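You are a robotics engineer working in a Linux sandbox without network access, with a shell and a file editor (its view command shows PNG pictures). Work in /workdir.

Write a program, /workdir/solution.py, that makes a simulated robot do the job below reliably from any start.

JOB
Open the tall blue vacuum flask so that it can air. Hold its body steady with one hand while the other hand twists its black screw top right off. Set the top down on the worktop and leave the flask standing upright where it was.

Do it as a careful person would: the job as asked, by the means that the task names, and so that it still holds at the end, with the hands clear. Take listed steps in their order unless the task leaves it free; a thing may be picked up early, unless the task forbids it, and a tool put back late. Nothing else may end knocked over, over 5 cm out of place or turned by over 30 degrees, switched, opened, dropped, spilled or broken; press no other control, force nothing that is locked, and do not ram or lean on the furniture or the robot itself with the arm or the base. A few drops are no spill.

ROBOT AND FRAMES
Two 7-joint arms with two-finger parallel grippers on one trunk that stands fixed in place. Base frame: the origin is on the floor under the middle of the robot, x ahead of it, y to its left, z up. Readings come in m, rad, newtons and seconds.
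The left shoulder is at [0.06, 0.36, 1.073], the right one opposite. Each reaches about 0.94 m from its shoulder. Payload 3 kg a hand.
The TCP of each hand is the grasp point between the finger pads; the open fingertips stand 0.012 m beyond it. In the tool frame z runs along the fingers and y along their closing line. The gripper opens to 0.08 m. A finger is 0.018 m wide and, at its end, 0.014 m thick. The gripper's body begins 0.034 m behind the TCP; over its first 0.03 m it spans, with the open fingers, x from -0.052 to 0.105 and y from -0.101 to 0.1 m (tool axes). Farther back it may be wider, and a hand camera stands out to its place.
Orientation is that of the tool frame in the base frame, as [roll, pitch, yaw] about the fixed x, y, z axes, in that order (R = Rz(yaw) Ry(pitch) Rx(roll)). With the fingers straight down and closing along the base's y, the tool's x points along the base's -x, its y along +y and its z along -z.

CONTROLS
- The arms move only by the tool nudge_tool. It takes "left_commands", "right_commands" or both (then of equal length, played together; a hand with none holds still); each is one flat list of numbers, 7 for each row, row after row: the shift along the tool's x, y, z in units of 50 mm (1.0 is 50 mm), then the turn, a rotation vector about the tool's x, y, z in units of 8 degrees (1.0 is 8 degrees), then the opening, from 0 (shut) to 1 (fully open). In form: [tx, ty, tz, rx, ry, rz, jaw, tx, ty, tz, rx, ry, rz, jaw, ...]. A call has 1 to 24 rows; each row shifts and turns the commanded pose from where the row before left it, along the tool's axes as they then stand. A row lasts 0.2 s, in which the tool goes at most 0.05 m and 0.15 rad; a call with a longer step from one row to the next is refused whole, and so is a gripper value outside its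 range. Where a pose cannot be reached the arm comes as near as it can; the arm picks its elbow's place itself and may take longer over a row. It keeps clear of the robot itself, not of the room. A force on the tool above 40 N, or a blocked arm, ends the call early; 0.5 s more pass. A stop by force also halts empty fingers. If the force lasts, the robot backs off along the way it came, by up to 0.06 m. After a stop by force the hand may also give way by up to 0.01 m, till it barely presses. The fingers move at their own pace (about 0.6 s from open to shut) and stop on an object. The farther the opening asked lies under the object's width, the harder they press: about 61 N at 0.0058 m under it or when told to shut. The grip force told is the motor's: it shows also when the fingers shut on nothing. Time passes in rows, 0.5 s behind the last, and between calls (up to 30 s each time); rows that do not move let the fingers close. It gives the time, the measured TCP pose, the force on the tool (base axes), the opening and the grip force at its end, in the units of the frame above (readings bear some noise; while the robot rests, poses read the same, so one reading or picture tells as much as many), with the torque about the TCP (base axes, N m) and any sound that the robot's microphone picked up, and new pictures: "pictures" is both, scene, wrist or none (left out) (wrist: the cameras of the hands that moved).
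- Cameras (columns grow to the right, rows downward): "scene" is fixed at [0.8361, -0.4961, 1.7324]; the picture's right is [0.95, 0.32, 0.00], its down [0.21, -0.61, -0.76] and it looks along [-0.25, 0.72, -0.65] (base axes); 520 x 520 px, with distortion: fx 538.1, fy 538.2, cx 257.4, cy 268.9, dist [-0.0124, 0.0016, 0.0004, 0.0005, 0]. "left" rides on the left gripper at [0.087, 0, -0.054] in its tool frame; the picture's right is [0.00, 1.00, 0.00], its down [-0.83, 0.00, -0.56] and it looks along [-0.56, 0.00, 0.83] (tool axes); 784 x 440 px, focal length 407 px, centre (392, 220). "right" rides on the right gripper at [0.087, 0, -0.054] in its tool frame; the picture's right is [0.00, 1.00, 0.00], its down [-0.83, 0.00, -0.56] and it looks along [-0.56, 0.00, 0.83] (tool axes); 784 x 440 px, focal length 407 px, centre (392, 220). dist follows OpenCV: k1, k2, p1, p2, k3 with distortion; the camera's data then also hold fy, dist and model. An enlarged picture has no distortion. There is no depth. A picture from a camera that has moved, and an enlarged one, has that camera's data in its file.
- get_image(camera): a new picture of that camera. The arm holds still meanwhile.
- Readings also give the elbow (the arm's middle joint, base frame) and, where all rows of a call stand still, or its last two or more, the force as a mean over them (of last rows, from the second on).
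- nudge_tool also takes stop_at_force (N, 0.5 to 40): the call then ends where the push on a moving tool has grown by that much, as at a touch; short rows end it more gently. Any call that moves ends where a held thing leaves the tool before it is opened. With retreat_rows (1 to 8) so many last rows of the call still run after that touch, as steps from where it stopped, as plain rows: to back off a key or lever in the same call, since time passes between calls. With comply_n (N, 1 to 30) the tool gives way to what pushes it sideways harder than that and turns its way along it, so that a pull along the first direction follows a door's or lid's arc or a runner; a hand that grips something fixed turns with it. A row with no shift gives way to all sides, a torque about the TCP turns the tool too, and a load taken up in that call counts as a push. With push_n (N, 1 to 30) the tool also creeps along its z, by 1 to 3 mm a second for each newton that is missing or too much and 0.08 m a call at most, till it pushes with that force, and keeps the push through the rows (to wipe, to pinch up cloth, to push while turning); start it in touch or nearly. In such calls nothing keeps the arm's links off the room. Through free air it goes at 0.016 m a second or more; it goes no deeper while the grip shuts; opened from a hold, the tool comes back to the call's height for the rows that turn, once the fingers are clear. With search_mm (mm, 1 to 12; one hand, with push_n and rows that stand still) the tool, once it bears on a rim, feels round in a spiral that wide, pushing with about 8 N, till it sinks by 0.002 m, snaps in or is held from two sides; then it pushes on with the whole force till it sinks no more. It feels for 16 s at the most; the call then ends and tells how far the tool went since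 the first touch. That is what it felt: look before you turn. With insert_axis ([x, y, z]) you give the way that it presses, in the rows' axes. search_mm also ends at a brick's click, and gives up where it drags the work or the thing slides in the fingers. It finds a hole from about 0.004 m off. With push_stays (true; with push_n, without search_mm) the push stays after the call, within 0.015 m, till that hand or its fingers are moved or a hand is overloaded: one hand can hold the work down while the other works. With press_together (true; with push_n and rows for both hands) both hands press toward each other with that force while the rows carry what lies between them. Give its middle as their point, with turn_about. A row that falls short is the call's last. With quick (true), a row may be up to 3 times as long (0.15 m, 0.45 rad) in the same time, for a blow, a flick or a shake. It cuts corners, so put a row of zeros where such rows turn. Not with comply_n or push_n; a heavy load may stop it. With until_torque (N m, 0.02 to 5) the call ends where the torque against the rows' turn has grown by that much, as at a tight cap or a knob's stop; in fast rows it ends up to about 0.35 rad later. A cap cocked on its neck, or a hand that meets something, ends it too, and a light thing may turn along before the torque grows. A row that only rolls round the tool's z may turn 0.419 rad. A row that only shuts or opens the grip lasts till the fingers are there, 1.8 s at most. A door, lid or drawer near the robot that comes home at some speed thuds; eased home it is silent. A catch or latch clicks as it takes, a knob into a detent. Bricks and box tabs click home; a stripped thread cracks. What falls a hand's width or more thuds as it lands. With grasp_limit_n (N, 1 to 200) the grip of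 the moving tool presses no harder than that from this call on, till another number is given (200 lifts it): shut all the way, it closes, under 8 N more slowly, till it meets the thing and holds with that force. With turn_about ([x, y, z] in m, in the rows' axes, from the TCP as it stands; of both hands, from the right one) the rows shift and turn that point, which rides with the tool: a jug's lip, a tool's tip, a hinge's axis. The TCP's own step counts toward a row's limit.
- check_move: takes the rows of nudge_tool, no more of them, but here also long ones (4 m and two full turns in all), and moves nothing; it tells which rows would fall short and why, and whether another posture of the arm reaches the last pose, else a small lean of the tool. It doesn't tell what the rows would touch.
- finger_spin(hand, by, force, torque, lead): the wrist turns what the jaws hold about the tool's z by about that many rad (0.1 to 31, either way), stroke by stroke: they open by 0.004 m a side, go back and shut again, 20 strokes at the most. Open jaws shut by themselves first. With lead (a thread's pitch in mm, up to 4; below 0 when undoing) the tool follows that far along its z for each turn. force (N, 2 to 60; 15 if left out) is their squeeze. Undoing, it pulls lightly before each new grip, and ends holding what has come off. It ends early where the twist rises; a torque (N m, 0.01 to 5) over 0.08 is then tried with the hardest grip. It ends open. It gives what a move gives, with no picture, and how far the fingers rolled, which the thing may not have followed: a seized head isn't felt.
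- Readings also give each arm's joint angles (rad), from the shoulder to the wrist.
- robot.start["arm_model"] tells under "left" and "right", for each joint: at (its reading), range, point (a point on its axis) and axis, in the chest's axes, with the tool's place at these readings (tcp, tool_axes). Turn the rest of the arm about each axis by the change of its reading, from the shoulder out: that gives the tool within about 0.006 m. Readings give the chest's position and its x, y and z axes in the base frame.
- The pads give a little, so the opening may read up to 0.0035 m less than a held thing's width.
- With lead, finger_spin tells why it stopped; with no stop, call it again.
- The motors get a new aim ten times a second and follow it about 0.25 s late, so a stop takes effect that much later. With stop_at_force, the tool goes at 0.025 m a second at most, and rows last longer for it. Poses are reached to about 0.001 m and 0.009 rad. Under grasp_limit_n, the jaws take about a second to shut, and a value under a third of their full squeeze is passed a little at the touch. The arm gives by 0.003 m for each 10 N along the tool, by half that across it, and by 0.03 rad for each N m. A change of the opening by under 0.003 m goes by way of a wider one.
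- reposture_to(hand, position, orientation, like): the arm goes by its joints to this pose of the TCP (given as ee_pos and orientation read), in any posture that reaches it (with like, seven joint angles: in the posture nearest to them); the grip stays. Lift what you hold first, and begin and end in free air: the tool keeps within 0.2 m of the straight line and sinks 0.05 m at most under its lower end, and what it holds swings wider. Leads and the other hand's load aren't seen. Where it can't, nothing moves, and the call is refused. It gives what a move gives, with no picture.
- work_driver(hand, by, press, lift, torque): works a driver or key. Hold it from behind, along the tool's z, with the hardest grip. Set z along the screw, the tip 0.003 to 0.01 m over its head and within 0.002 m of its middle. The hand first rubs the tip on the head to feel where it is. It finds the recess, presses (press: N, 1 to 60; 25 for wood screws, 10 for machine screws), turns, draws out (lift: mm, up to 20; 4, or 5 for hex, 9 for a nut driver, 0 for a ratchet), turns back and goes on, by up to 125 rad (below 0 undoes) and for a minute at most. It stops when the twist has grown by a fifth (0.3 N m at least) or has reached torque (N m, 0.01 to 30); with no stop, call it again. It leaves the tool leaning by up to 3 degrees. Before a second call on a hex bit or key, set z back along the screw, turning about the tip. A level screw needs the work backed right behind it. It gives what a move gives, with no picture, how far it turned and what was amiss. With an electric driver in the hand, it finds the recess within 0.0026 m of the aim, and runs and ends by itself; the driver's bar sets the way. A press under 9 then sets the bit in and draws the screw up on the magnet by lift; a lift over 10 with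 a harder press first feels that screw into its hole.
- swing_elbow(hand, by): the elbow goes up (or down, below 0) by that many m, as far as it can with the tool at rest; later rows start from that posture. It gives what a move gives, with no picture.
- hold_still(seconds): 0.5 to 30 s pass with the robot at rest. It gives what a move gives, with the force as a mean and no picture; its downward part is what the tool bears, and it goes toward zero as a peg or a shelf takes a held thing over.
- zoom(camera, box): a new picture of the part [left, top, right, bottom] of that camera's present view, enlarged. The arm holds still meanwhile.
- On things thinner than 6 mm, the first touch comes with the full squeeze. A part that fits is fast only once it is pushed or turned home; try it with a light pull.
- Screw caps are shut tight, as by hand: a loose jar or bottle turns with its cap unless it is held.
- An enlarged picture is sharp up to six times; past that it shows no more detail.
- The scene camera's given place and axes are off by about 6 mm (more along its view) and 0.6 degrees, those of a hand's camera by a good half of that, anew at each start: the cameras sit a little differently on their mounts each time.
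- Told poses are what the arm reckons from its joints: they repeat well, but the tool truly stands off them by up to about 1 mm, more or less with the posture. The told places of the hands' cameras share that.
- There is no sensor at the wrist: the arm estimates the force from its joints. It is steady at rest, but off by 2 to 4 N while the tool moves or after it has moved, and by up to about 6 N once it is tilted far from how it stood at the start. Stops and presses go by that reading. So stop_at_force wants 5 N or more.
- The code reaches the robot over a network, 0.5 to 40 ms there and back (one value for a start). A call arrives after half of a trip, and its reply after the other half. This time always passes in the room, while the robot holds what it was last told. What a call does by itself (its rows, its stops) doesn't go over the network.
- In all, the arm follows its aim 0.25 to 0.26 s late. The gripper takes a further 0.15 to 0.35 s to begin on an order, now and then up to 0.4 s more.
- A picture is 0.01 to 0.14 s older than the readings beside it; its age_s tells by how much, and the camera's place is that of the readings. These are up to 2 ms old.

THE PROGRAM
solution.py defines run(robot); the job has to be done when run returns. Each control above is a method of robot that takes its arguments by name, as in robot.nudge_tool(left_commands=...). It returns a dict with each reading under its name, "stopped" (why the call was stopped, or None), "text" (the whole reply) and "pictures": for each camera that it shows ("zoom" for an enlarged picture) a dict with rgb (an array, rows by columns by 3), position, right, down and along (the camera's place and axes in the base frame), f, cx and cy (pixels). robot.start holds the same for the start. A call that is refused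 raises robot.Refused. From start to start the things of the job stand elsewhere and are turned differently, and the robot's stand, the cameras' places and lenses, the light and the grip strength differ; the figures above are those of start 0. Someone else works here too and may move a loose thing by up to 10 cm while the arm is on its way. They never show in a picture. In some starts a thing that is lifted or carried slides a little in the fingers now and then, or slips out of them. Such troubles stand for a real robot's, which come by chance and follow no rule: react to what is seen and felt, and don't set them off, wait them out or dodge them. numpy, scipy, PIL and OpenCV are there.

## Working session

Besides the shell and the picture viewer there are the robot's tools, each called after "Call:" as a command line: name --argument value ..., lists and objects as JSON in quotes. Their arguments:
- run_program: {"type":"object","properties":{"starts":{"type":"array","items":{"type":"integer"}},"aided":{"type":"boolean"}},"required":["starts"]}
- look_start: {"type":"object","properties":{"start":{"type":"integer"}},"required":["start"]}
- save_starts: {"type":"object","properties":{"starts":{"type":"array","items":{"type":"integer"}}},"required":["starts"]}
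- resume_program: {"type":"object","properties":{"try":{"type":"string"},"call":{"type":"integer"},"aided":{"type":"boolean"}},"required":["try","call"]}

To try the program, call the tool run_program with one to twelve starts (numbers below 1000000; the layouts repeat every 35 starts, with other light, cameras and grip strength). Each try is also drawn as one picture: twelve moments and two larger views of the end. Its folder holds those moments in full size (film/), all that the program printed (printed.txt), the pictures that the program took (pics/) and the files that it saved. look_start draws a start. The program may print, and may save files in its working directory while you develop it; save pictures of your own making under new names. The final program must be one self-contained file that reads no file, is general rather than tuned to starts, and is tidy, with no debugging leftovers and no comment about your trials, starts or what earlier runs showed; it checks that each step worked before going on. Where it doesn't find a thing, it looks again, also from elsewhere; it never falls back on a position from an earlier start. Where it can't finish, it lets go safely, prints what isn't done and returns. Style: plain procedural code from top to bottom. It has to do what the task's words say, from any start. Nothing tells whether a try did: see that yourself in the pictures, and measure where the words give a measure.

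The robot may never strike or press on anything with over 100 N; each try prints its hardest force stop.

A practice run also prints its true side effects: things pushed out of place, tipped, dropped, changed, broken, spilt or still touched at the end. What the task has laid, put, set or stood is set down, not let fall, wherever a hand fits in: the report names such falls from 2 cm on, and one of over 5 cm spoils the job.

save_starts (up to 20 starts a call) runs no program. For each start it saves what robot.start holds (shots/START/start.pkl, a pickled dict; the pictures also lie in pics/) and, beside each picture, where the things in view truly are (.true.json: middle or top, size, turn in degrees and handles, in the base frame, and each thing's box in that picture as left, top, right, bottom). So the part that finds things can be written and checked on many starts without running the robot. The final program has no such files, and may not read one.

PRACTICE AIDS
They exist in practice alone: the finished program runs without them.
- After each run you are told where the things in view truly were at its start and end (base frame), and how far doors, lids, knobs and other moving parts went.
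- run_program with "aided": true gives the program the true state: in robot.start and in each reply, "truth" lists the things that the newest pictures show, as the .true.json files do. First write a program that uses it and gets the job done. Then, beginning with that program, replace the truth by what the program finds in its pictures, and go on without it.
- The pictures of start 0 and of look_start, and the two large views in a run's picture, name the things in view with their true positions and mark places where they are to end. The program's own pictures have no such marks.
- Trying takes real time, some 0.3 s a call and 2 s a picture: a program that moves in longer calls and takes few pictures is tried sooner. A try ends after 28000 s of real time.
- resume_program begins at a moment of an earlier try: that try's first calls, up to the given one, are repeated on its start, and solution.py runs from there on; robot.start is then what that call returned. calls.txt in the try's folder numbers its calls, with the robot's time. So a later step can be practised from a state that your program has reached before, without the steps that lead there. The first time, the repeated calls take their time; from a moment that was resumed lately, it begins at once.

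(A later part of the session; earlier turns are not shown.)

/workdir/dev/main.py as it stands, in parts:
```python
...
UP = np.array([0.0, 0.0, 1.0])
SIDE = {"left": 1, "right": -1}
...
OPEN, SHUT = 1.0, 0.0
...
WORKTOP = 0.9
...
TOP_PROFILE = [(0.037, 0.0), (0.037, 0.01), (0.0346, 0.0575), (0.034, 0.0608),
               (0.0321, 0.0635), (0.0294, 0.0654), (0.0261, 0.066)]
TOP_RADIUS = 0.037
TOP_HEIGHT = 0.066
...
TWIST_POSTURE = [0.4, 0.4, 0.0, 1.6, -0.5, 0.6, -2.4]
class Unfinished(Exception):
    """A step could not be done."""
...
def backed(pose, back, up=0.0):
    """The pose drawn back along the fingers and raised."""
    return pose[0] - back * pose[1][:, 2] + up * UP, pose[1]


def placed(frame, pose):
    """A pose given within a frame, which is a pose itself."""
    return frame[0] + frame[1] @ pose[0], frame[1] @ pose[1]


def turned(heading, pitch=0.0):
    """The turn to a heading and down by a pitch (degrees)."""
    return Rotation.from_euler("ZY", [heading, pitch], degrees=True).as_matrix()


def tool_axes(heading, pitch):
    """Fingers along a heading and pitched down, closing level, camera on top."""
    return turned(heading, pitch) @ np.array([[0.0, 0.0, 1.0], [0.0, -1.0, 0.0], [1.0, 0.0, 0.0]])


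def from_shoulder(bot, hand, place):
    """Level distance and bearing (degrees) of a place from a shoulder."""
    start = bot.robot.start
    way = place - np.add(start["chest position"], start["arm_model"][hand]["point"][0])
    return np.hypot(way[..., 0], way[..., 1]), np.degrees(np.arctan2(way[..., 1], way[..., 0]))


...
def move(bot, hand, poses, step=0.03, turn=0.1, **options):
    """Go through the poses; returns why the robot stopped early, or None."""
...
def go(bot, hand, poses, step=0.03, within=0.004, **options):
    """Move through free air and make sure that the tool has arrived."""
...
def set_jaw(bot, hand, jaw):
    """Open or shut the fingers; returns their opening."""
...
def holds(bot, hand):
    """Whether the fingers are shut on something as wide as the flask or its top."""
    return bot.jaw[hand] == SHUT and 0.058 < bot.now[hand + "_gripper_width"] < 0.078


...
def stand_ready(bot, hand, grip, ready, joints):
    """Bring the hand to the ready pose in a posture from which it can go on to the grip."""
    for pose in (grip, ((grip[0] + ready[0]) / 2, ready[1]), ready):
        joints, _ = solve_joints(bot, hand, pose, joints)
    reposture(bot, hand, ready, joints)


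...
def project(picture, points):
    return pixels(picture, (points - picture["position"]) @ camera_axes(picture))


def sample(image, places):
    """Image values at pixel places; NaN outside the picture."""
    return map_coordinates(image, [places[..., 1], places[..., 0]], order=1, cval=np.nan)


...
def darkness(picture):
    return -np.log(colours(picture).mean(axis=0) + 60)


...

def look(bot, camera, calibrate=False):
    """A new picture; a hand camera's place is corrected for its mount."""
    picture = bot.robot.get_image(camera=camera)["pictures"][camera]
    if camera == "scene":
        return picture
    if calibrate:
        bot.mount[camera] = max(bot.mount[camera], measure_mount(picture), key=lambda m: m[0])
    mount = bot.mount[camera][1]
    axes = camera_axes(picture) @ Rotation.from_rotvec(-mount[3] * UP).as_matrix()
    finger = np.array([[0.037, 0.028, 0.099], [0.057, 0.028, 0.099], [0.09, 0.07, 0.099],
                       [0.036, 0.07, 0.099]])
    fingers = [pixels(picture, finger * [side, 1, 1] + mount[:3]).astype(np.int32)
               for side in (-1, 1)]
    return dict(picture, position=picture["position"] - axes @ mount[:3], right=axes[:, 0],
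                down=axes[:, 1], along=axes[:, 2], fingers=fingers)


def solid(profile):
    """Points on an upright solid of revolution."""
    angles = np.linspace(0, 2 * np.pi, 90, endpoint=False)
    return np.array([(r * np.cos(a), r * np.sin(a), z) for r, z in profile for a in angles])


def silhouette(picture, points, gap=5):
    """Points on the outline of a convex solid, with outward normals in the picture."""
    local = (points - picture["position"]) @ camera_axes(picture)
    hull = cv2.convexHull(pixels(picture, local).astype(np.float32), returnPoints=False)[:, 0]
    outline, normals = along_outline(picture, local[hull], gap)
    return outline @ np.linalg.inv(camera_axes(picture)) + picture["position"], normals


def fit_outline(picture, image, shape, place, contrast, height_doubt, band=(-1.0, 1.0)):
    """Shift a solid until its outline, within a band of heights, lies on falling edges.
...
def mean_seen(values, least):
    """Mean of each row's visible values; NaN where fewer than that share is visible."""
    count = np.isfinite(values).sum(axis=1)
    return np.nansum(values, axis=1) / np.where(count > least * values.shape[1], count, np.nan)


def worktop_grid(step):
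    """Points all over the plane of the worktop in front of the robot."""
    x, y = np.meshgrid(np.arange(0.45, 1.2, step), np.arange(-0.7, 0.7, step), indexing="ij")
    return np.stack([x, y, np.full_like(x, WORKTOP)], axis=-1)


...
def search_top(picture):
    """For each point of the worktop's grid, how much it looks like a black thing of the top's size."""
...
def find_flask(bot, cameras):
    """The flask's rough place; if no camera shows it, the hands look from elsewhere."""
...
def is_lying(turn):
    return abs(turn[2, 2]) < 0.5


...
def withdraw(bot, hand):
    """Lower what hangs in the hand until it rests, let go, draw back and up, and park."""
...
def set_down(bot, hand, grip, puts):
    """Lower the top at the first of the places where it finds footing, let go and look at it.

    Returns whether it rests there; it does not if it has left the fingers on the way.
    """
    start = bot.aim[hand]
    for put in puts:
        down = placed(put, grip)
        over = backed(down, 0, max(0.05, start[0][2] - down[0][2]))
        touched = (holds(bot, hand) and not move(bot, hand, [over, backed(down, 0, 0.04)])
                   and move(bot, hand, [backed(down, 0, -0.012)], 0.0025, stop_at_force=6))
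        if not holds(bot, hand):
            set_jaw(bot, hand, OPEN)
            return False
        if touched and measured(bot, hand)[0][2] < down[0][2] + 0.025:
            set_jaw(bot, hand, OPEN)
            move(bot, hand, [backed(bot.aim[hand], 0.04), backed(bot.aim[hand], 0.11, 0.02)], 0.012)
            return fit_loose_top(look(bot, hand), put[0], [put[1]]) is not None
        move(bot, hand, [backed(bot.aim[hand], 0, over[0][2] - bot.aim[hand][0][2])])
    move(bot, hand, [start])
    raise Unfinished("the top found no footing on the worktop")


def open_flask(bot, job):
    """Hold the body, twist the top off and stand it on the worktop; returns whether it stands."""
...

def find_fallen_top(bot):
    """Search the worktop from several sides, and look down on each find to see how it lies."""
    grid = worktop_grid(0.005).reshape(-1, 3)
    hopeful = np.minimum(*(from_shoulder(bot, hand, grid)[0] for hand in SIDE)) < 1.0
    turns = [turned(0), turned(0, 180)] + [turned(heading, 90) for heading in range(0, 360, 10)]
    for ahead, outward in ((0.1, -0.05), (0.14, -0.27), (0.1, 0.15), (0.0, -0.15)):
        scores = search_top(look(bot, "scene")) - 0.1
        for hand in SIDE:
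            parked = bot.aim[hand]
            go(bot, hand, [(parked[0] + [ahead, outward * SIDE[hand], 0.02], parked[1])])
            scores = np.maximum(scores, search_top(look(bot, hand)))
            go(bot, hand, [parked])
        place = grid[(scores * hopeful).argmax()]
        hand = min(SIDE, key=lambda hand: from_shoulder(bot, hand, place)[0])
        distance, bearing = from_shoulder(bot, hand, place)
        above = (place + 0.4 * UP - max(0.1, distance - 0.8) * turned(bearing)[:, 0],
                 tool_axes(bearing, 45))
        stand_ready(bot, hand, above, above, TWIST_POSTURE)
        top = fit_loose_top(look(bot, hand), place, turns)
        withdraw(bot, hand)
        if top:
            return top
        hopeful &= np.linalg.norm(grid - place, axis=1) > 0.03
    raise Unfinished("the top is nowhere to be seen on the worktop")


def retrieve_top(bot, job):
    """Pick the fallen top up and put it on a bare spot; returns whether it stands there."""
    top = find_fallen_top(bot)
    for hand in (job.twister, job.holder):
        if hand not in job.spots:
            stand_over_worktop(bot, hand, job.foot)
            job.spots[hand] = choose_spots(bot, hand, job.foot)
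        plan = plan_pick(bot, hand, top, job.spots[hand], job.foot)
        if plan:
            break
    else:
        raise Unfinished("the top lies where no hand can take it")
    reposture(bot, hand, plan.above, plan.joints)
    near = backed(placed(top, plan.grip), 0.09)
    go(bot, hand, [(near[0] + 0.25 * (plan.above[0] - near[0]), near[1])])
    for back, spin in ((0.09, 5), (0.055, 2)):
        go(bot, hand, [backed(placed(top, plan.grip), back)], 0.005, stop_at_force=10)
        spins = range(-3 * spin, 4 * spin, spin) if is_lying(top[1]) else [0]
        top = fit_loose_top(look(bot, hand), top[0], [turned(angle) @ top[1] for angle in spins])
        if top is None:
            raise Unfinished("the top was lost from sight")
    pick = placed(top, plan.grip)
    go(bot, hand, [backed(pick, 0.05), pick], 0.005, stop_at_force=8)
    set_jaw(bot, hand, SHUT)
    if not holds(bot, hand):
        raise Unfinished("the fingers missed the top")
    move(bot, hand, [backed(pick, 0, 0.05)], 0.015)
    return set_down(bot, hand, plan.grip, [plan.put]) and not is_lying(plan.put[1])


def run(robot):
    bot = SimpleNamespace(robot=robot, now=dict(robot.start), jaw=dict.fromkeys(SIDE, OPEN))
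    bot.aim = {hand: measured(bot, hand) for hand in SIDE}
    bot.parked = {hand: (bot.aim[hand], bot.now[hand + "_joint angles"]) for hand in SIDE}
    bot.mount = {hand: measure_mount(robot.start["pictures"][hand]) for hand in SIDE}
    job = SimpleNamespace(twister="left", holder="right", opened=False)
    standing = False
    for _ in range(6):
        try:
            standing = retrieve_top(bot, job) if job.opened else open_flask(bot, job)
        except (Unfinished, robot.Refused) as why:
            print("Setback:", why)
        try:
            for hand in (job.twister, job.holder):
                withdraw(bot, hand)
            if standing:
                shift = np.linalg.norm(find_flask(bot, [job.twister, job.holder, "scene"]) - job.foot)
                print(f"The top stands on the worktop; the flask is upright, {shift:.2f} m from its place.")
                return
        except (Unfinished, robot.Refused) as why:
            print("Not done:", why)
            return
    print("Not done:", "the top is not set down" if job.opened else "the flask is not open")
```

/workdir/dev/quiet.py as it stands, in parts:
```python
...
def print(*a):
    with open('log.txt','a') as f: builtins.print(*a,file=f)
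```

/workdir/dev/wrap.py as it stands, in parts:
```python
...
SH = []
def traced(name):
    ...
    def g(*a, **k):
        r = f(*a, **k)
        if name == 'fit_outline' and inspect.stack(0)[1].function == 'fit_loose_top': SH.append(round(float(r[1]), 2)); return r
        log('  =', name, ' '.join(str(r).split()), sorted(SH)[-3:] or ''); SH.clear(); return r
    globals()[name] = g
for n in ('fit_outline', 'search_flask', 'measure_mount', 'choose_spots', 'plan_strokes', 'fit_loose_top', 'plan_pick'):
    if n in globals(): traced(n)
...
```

View /workdir/dev/a.png

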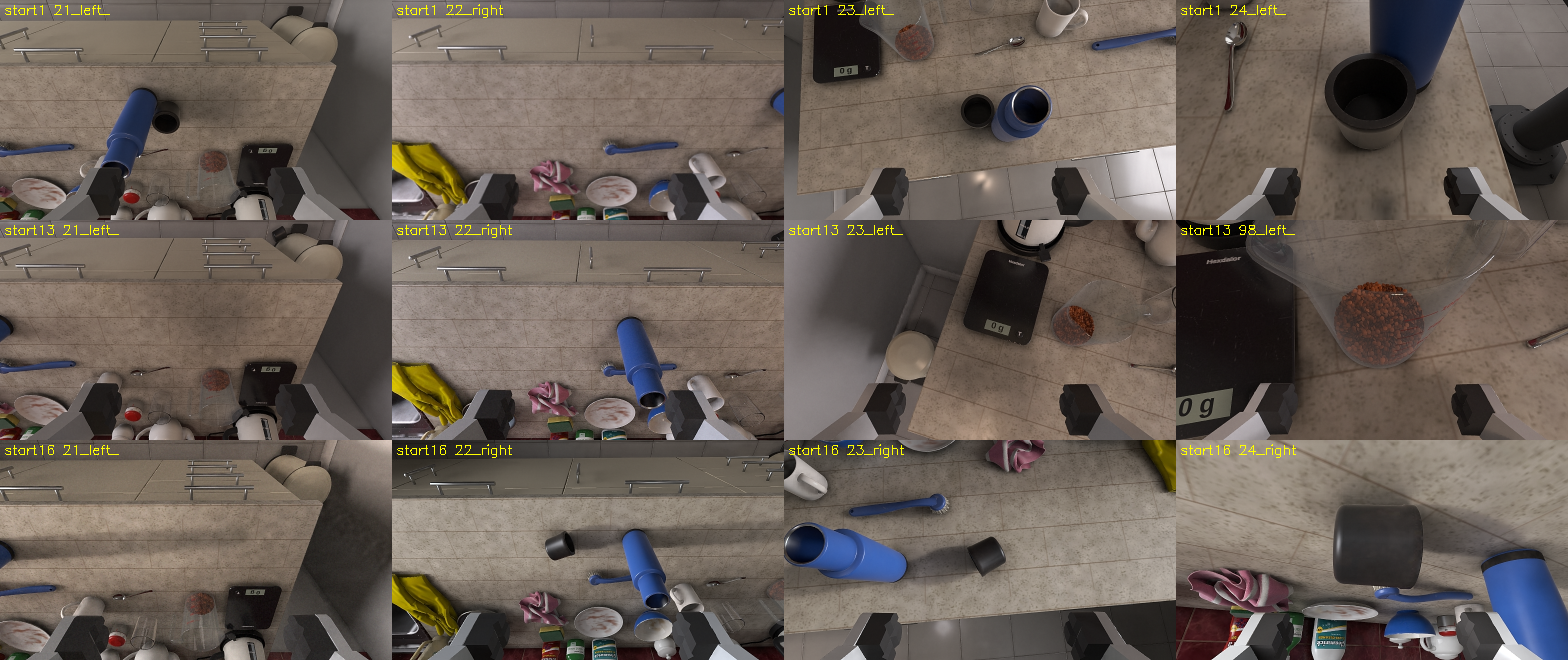

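```bash
cd /workdir/dev; cat > t8.py <<'EOF'
import main as M, pickle, glob, numpy as np, cv2
ims=[]
for s,g,turn,k in [(1,(.796,.271),M.turned(0,180),0),(16,(.796,-.435),M.turned(30,90),0),(26,(.849,.401),M.turned(20,90),0),(26,(.849,.401),M.turned(20,90),1),(27,(.792,.125),M.turned(0,180),1),(26,(.782,.354),M.turned(0,180),-1)]:
    F=sorted(glob.glob(f'../runs/013_start{s}/look*retrieve*')+glob.glob(f'../runs/013_start{s}/look*set_down*'));p=pickle.load(open(F[k],'rb'))
    sh=(M.solid(M.TOP_PROFILE)-.033*M.UP)@turn.T
    pl,share=M.fit_outline(p,M.darkness(p),sh,np.r_[g,.9-sh[:,2].min()],.06,.003);print(s,pl,share)
    im=(255*(p['rgb'][...,::-1]/255)**.6).astype(np.uint8).copy()
    for u in M.project(p,M.silhouette(p,sh+pl,8)[0]):cv2.circle(im,tuple(np.round(u).astype(int)),1,(0,255,0),-1)
    c=M.project(p,pl).astype(int);im=np.pad(im,((200,200),(0,0),(0,0)))[c[1]+40:c[1]+360,c[0]-170:c[0]+170];ims.append(cv2.resize(im,None,fx=1.4,fy=1.4))
cv2.imwrite('a.png',np.vstack([np.hstack(ims[:3]),np.hstack(ims[3:])]))
EOF
python3 t8.py
```

```text
1 [0.79867377 0.27169978 0.92609066] 0.32142857142857145
16 [ 0.80157229 -0.42564122  0.9333758 ] 0.23529411764705882
26 [0.84870361 0.40043341 0.93709599] 0.5967741935483871
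26 [0.84879351 0.40046438 0.93716633] 0.726027397260274
27 [0.79215899 0.12535439 0.93412396] 0.9079754601226994
26 [0.78178209 0.35451334 0.93546655] 0.5576923076923077
```

View /workdir/dev/a.png

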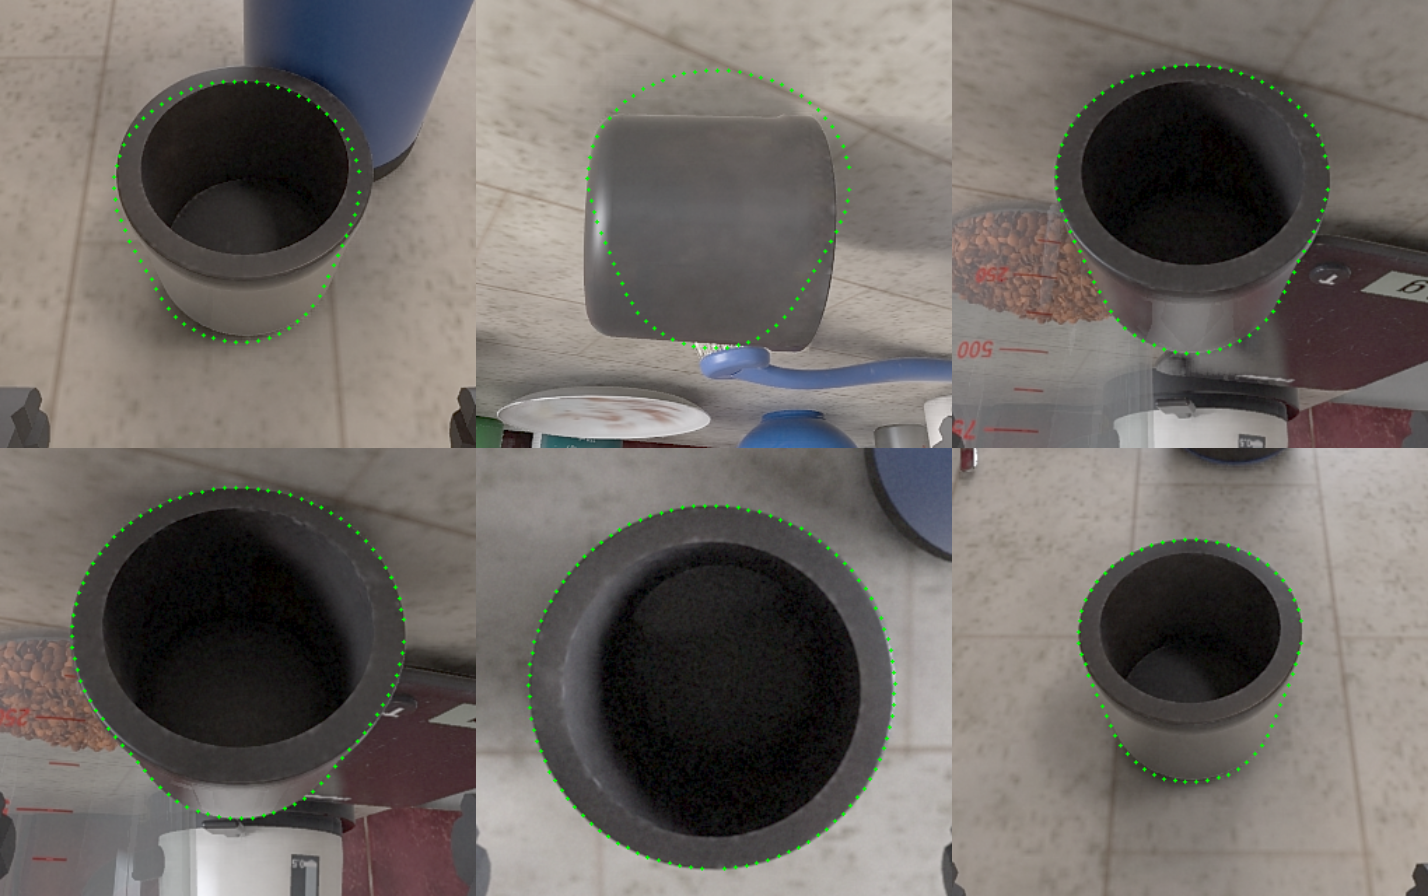

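```bash
cd /workdir; cat > dev/ed.py <<'EOF'
class Ed:
    def __init__(s,f='/workdir/dev/main.py'): s.f=f; s.s=open(f).read()
    def rep(s,a,b):
        assert s.s.count(a)==1,(s.s.count(a),a); s.s=s.s.replace(a,b)
    def swap(s,a,b,new):
        i=s.s.index(a); j=s.s.index(b,i) if b else len(s.s); s.s=s.s[:i]+new+s.s[j:]
    def save(s): open(s.f,'w').write(s.s)
EOF
cd dev; python3 - <<'EOF'
from ed import Ed
e=Ed()
e.swap('def fit_loose_top','def find_flask','''def match_loose_top(picture, image, middle, turn):
    """How well the outline and mouth of the top, so turned, meet edges near a place, and where."""
    shape, mouth = ((solid(profile) - TOP_HEIGHT / 2 * UP) @ turn.T
                    for profile in (TOP_PROFILE, [(MOUTH_RADIUS, 0.0)]))
    middle = np.r_[middle[:2], WORKTOP - shape[:, 2].min()]
    sight = middle - picture["position"]
    parts = [shape, mouth] if sight @ turn[:, 2] > 0.4 * np.linalg.norm(sight) else [shape]
    for step in (0.003, 0.001, 0.0003):
        outlines = [silhouette(picture, part + middle, 3) for part in parts]
        points, normals = (np.vstack(part) for part in zip(*outlines))
        shifts = step * np.array([(x, y, 0) for x in range(-7, 8) for y in range(-7, 8)])
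        places = project(picture, points + shifts[:, None])
        width = max(1.5, step * picture["f"] / np.linalg.norm(sight))
        contrast = sample(image, places - width * normals) - sample(image, places + width * normals)
        scores = np.nan_to_num(mean_seen(np.tanh(contrast / 0.2), 0.5))
        middle = middle + shifts[scores.argmax()]
    return scores.max(), middle


def fit_loose_top(pictures, middle, turns):
    """The middle and turn with which the top rests on the worktop; None if it is not there."""
    images = [darkness(picture) for picture in pictures]
    fits = []
    for turn in turns:
        scores, middles = zip(*(match_loose_top(picture, image, middle, turn)
                                for picture, image in zip(pictures, images)))
        fits.append((np.mean(scores) - 10 * np.linalg.norm(middles[0] - middles[-1]), middles[0], turn))
    score, middle, turn = max(fits, key=lambda fit: fit[0])
    return (middle, turn) if score > 0.45 else None


''')
e.rep("TOP_HEIGHT = 0.066\n","MOUTH_RADIUS = 0.0295\nTOP_HEIGHT = 0.066\n")
e.rep("* (blue < 0.25)","* (blue > -0.04) * (blue < 0.25)")
e.save()
EOF
cat > t9.py <<'EOF'
import main as M, pickle, glob, numpy as np, cv2, time
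T=[('up',M.turned(0)),('inv',M.turned(0,180))]+[(h,M.turned(h,90)) for h in range(0,360,10)]
G=M.worktop_grid(0.005).reshape(-1,3)
def rank(f,g):
    p=pickle.load(open(f,'rb'));im=M.darkness(p);t0=time.time()
    r=sorted([(round(float(M.match_loose_top(p,im,np.array(g),t)[0]),2),str(n)) for n,t in T])[::-1]
    print(f[12:40],*[f'{n}:{s}' for s,n in r[:8]],round(time.time()-t0,1))
for s,g in [(1,(.796,.271)),(16,(.796,-.435)),(26,(.849,.401)),(27,(.792,.125)),(11,(.8,-.455))]:
    rank(sorted(glob.glob(f'../runs/013_start{s}/look*find_fallen*'))[3],g)
    rank(sorted(glob.glob(f'../runs/013_start{s}/look*retrieve*'))[0],g)
p=pickle.load(open(sorted(glob.glob(f'../runs/013_start27/look*retrieve*'))[1],'rb'))
for r in (.028,.0285,.029,.0295,.03,.0305):
    M.MOUTH_RADIUS=r;print(r,M.match_loose_top(p,M.darkness(p),np.array((.792,.125)),M.turned(0,180))[0].round(2),end='; ')
print()
ok=np.hypot(G[:,0]-.06,np.abs(G[:,1])-.36)<1
np.set_printoptions(precision=3)
for d in sorted(glob.glob('../runs/01[23]*')):
    o=[]
    for f in sorted(glob.glob(d+'/look*set_top*')+glob.glob(d+'/look*find_fallen*'))[:3]:
        p=pickle.load(open(f,'rb'));sc=M.search_top(p)*ok;o.append(f.split('_')[3][0]+'%s%.2f'%(G[sc.argmax()][:2],sc.max()))
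    if o:print(d[8:],*o)
EOF
python3 t9.py
```

```text
start1/look_23_left_find_fal inv:0.74 up:0.73 340:0.59 330:0.57 20:0.56 10:0.55 70:0.54 160:0.54 0.3
start1/look_24_left_retrieve inv:0.42 320:0.35 110:0.34 up:0.33 100:0.33 80:0.31 270:0.31 120:0.3 0.6
start16/look_23_right_find_f 30:0.75 300:0.74 290:0.74 110:0.68 200:0.66 120:0.65 20:0.64 210:0.59 0.3
start16/look_24_right_retrie 290:0.51 300:0.49 120:0.42 100:0.36 110:0.35 280:0.34 130:0.32 up:0.3 0.8
start26/look_23_left_find_fa 20:0.75 290:0.7 110:0.67 200:0.61 10:0.58 210:0.56 30:0.55 up:0.52 0.3
start26/look_24_left_retriev 20:0.35 30:0.28 110:0.27 220:0.26 up:0.25 200:0.25 10:0.25 310:0.24 0.8
start27/look_23_left_find_fa inv:0.82 up:0.66 0:0.56 10:0.53 310:0.51 270:0.51 40:0.5 320:0.5 0.3
start27/look_24_left_retriev inv:0.66 up:0.4 140:0.37 150:0.36 60:0.35 40:0.34 180:0.34 130:0.34 0.7
start11/look_23_right_find_f up:0.86 350:0.56 10:0.54 340:0.52 330:0.52 320:0.52 170:0.52 inv:0.51 0.3
start11/look_24_right_retrie up:0.95 180:0.27 350:0.26 340:0.26 330:0.26 170:0.26 0:0.26 inv:0.25 0.7
0.028 0.54; 0.0285 0.54; 0.029 0.54; 0.0295 0.58; 0.03 0.71; 0.0305 0.67; 
012_start1 l[0.79  0.585]0.98 r[0.74  0.155]0.33 s[0.75  0.075]0.52
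012_start11 l[0.93 0.65]0.57 r[ 0.84  -0.385]0.95 s[ 0.715 -0.38 ]0.54
012_start13 l[0.96 0.54]0.57 r[ 0.81  -0.305]0.93 s[ 0.815 -0.275]0.94
012_start22 l[0.97 0.66]0.50 r[ 0.89 -0.1 ]0.98 s[ 0.915 -0.085]0.74
012_start25 l[0.9   0.415]0.79 r[ 0.92 -0.3 ]0.31 s[0.825 0.305]0.55
012_start26 l[0.765 0.32 ]0.99 r[ 0.45 -0.7 ]0.46 s[0.685 0.39 ]0.52
012_start27 l[0.865 0.19 ]0.88 r[0.86  0.155]0.91 s[0.96  0.555]0.66
012_start4 l[0.93 0.65]0.56 r[ 0.925 -0.24 ]0.34 s[ 0.64  -0.155]0.64
012_start9 l[0.94 0.63]0.53 r[ 0.905 -0.245]0.29 s[0.955 0.39 ]0.62
013_start1 s[0.755 0.075]0.52 l[0.79  0.265]0.90 r[0.755 0.16 ]0.36
013_start11 s[ 0.73  -0.385]0.53 l[0.935 0.625]0.58 r[ 0.785 -0.45 ]0.98
013_start13 s[0.965 0.6  ]0.67 l[0.935 0.635]0.54 r[ 1.03 -0.14]0.32
013_start16 s[ 0.81  -0.125]0.23 l[0.94  0.585]0.55 r[ 0.8  -0.42]0.68
013_start18 s[0.97  0.575]0.74 l[0.77 0.33]0.94 r[ 0.55  -0.615]0.51
013_start19 s[0.76 0.41]0.93 l[0.74  0.405]1.00 r[ 0.525 -0.7  ]0.51
013_start22 s[ 0.83  -0.005]0.26 l[ 0.875 -0.205]0.99 r[ 0.865 -0.215]0.95
013_start26 s[0.685 0.39 ]0.48 l[0.83  0.395]0.85 r[ 1.03 -0.45]0.46
013_start27 s[0.8   0.115]0.67 l[0.795 0.13 ]0.91 r[0.79  0.135]0.75
```

```bash
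cd /workdir; grep -n "look right find_fallen" runs/013_start16/log.txt | head -3; cat > dev/x1.py <<'EOF'


def run(robot):
    for r in (robot.get_image(camera='right'), robot.zoom(camera='right', box=[340, 160, 500, 300])):
        for k, p in r['pictures'].items():
            print(k, {a: (b.shape if a == 'rgb' else b) for a, b in p.items()})
        print([t for t in r['truth'] if 'cup' == t['name'][-3:]])
EOF
cat dev/main.py dev/x1.py > solution.py
```

```text
132:106 look right find_fallen_top/retrieve_top [([0.794, -0.208, 1.026], 57.0, 0)]
135:109 look right find_fallen_top/retrieve_top [([0.794, -0.208, 1.026], 57.0, 0), ([0.797, -0.436, 0.937], -154.0, 90)]
154:125 look right find_fallen_top/retrieve_top [([0.794, -0.208, 1.026], 57.0, 0)]
```

Call:
resume_program --try "013_start16" --call 109 --aided true

```text
start 16: the program ran to its end; ended at 168 s after 2 calls; force stops 0; side effects: none; picture: runs/014_start16/film.png
truly, at the start (base frame, m): vacuum flask middle [0.794, -0.208, 1.026], turned 57.0 degrees
truly, at the end (base frame, m): vacuum flask middle [0.794, -0.208, 1.026], turned 57.0 degrees; flask cup middle [0.797, -0.436, 0.937], turned -154.0 degrees
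truly, parts that move: pan cupboard drawer slides from 0 (shut) to 595 (open) mm: 0 at the start, 0 to 0 on the way, 0 at the end
right {'position': array([ 0.7241, -0.4125,  1.3987]), 'right': array([-0.0766, -0.9971,  0.0029]), 'down': array([-0.9799,  0.0747, -0.1854]), 'along': array([ 0.1846, -0.017 , -0.9827]), 'f': 407.2, 'cx': 392.0, 'cy': 220.0, 'age_s': 0.031, 'rgb': (440, 784, 3)}
[{'name': 'flask cup', 'centre': [0.797, -0.436, 0.937], 'size': [0.074, 0.072, 0.066], 'yaw': -154.0, 'tilt': 90, 'foot_top_z': [0.9, 0.974]}]
zoom {'position': array([ 0.7241, -0.4126,  1.3987]), 'right': array([-0.0767, -0.9971,  0.0028]), 'down': array([-0.9799,  0.0749, -0.1854]), 'along': array([ 0.1846, -0.017 , -0.9827]), 'f': 1279.8, 'cx': 304.0, 'cy': 188.6, 'age_s': 0.037, 'rgb': (440, 784, 3)}
[{'name': 'flask cup', 'centre': [0.797, -0.436, 0.937], 'size': [0.074, 0.072, 0.066], 'yaw': -154.0, 'tilt': 90, 'foot_top_z': [0.9, 0.974]}]
```

```bash
cd /workdir/dev; python3 - <<'EOF'
from ed import Ed
e=Ed()
e.rep('''def look(bot, camera, calibrate=False):
    """A new picture; a hand camera's place is corrected for its mount."""
    picture = bot.robot.get_image(camera=camera)["pictures"][camera]
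''','''def look(bot, camera, calibrate=False, zoom_on=None):
    """A new picture, whole or enlarged round a place; a hand camera's is corrected for its mount."""
    picture = bot.robot.get_image(camera=camera)["pictures"][camera]
    if zoom_on is not None:
        middle = np.clip(project(picture, zoom_on), 80, np.array(picture["rgb"].shape[1::-1]) - 80)
        box = np.r_[middle - 80, middle + 80].astype(int).tolist()
        picture = bot.robot.zoom(camera=camera, box=box)["pictures"]["zoom"]
''')
e.rep("MOUTH_RADIUS = 0.0295","MOUTH_RADIUS = 0.0302")
e.rep("(blue > -0.04)","(blue > -0.08)")
e.rep("width = max(1.5, step","width = max(2.0, step")
e.rep("np.tanh(contrast / 0.2), 0.5","np.tanh(contrast / 0.12), 0.5")
e.rep("if score > 0.45 else None","if score > 0.38 else None")
e.swap('def find_fallen_top','def retrieve_top','''def inspect_find(bot, place):
    """Look down on a place from two sides; returns how the top rests there, or None."""
    hand = min(SIDE, key=lambda hand: from_shoulder(bot, hand, place)[0])
    pictures = []
    for aside in ([-0.1, 0.0, 0.37], [-0.16, 0.2 * SIDE[hand], 0.35]):
        distance, bearing = from_shoulder(bot, hand, place + aside)
        pose = place + aside - max(0, distance - 0.8) * turned(bearing)[:, 0], tool_axes(bearing, 45)
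        stand_ready(bot, hand, pose, pose, TWIST_POSTURE)
        pictures.append(look(bot, hand, zoom_on=place + TOP_RADIUS * UP))
    withdraw(bot, hand)
    lying = [turned(heading, 90) for heading in range(0, 360, 6)]
    return fit_loose_top(pictures, place, [turned(0), turned(0, 180)] + lying)


def find_fallen_top(bot):
    """Search the worktop from several places; returns the top's middle and turn."""
    grid = worktop_grid(0.005).reshape(-1, 3)
    in_reach = np.minimum(*(from_shoulder(bot, hand, grid)[0] for hand in SIDE)) < 1.0
    for ahead, outward in ((0.1, -0.05), (0.16, -0.27), (0.16, 0.15), (0.0, -0.15)):
        scores = np.zeros(len(grid))
        for hand in SIDE:
            parked = bot.aim[hand]
            go(bot, hand, [(parked[0] + [ahead, outward * SIDE[hand], 0.0], parked[1])])
            scores = np.maximum(scores, in_reach * search_top(look(bot, hand)))
            go(bot, hand, [parked])
        top = scores.max() > 0.62 and inspect_find(bot, grid[scores > scores.max() - 0.001][0])
        if top:
            return top
    raise Unfinished("the top is nowhere to be seen on the worktop")


''')
e.rep("grid[scores > scores.max() - 0.001][0]","grid[scores.argmax()]")
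e.rep("fit_loose_top(look(bot, hand), put[0]","fit_loose_top([look(bot, hand)], put[0]")
e.rep("fit_loose_top(look(bot, hand), top[0]","fit_loose_top([look(bot, hand)], top[0]")
e.swap('    standing = False\n',None,'''    standing, setbacks = False, []
    try:
        for _ in range(8):
            try:
                standing = retrieve_top(bot, job) if job.opened else open_flask(bot, job)
            except (Unfinished, robot.Refused) as why:
                print("Setback:", why)
                setbacks.append(str(why))
            for hand in (job.twister, job.holder):
                withdraw(bot, hand)
            if standing or len(setbacks) > len(set(setbacks)) + 1:
                break
        if not standing:
            raise Unfinished("the top is not set down" if job.opened else "the flask is not open")
        if np.linalg.norm(find_flask(bot, ["left", "right", "scene"]) - job.foot) > 0.03:
            raise Unfinished("the flask does not stand where it was")
        print("Done: the flask stands open where it was, and its top stands on the worktop.")
    except (Unfinished, robot.Refused) as why:
        print("Not done:", why)
''')
e.save()
w=Ed('wrap.py')
w.rep("if name == 'fit_outline' and inspect.stack(0)[1].function == 'fit_loose_top': SH.append(round(float(r[1]), 2)); return r","if name == 'match_loose_top': SH.append(round(float(r[0]), 2)); return r\n        if name == 'fit_loose_top' and len(a[0]) == 2: SH[:] = [round((x + y) / 2, 2) for x, y in zip(SH[::2], SH[1::2])]")
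w.rep("'fit_loose_top', 'plan_pick'","'fit_loose_top', 'match_loose_top', 'plan_pick'");w.save()
EOF
cat > x2.py <<'EOF'


# ======== development: let the top fall on purpose, to practise the recovery
_set_down = set_down; DROPPED = []
def set_down(bot, hand, grip, puts):
    if len(DROPPED) >= 3 or is_lying(puts[0][1]) or not holds(bot, hand): return _set_down(bot, hand, grip, puts)
    DROPPED.append(1)
    rng = np.random.default_rng(int(bot.aim[hand][0][0] * 1e6))
    h = bot.aim[hand][0][2]
    down = placed(puts[0], grip)
    up = rng.uniform(0.08, 0.15)
    move(bot, hand, [backed(down, 0, max(0.05, h - down[0][2])), backed(down, 0, up)])
    p, a = bot.aim[hand]
    t = rng.uniform(0, 6.28)
    tilt = Rotation.from_rotvec(0.5 * np.r_[np.cos(t), np.sin(t), 0])
    move(bot, hand, [(p, tilt.as_matrix() @ a)])
    set_jaw(bot, hand, OPEN)
    move(bot, hand, [(p + 0.05 * UP, a)])
    return False
EOF
cd ..; cat dev/main.py dev/x2.py dev/wrap.py > solution.py; grep -c . dev/main.py
```

```text
740
```

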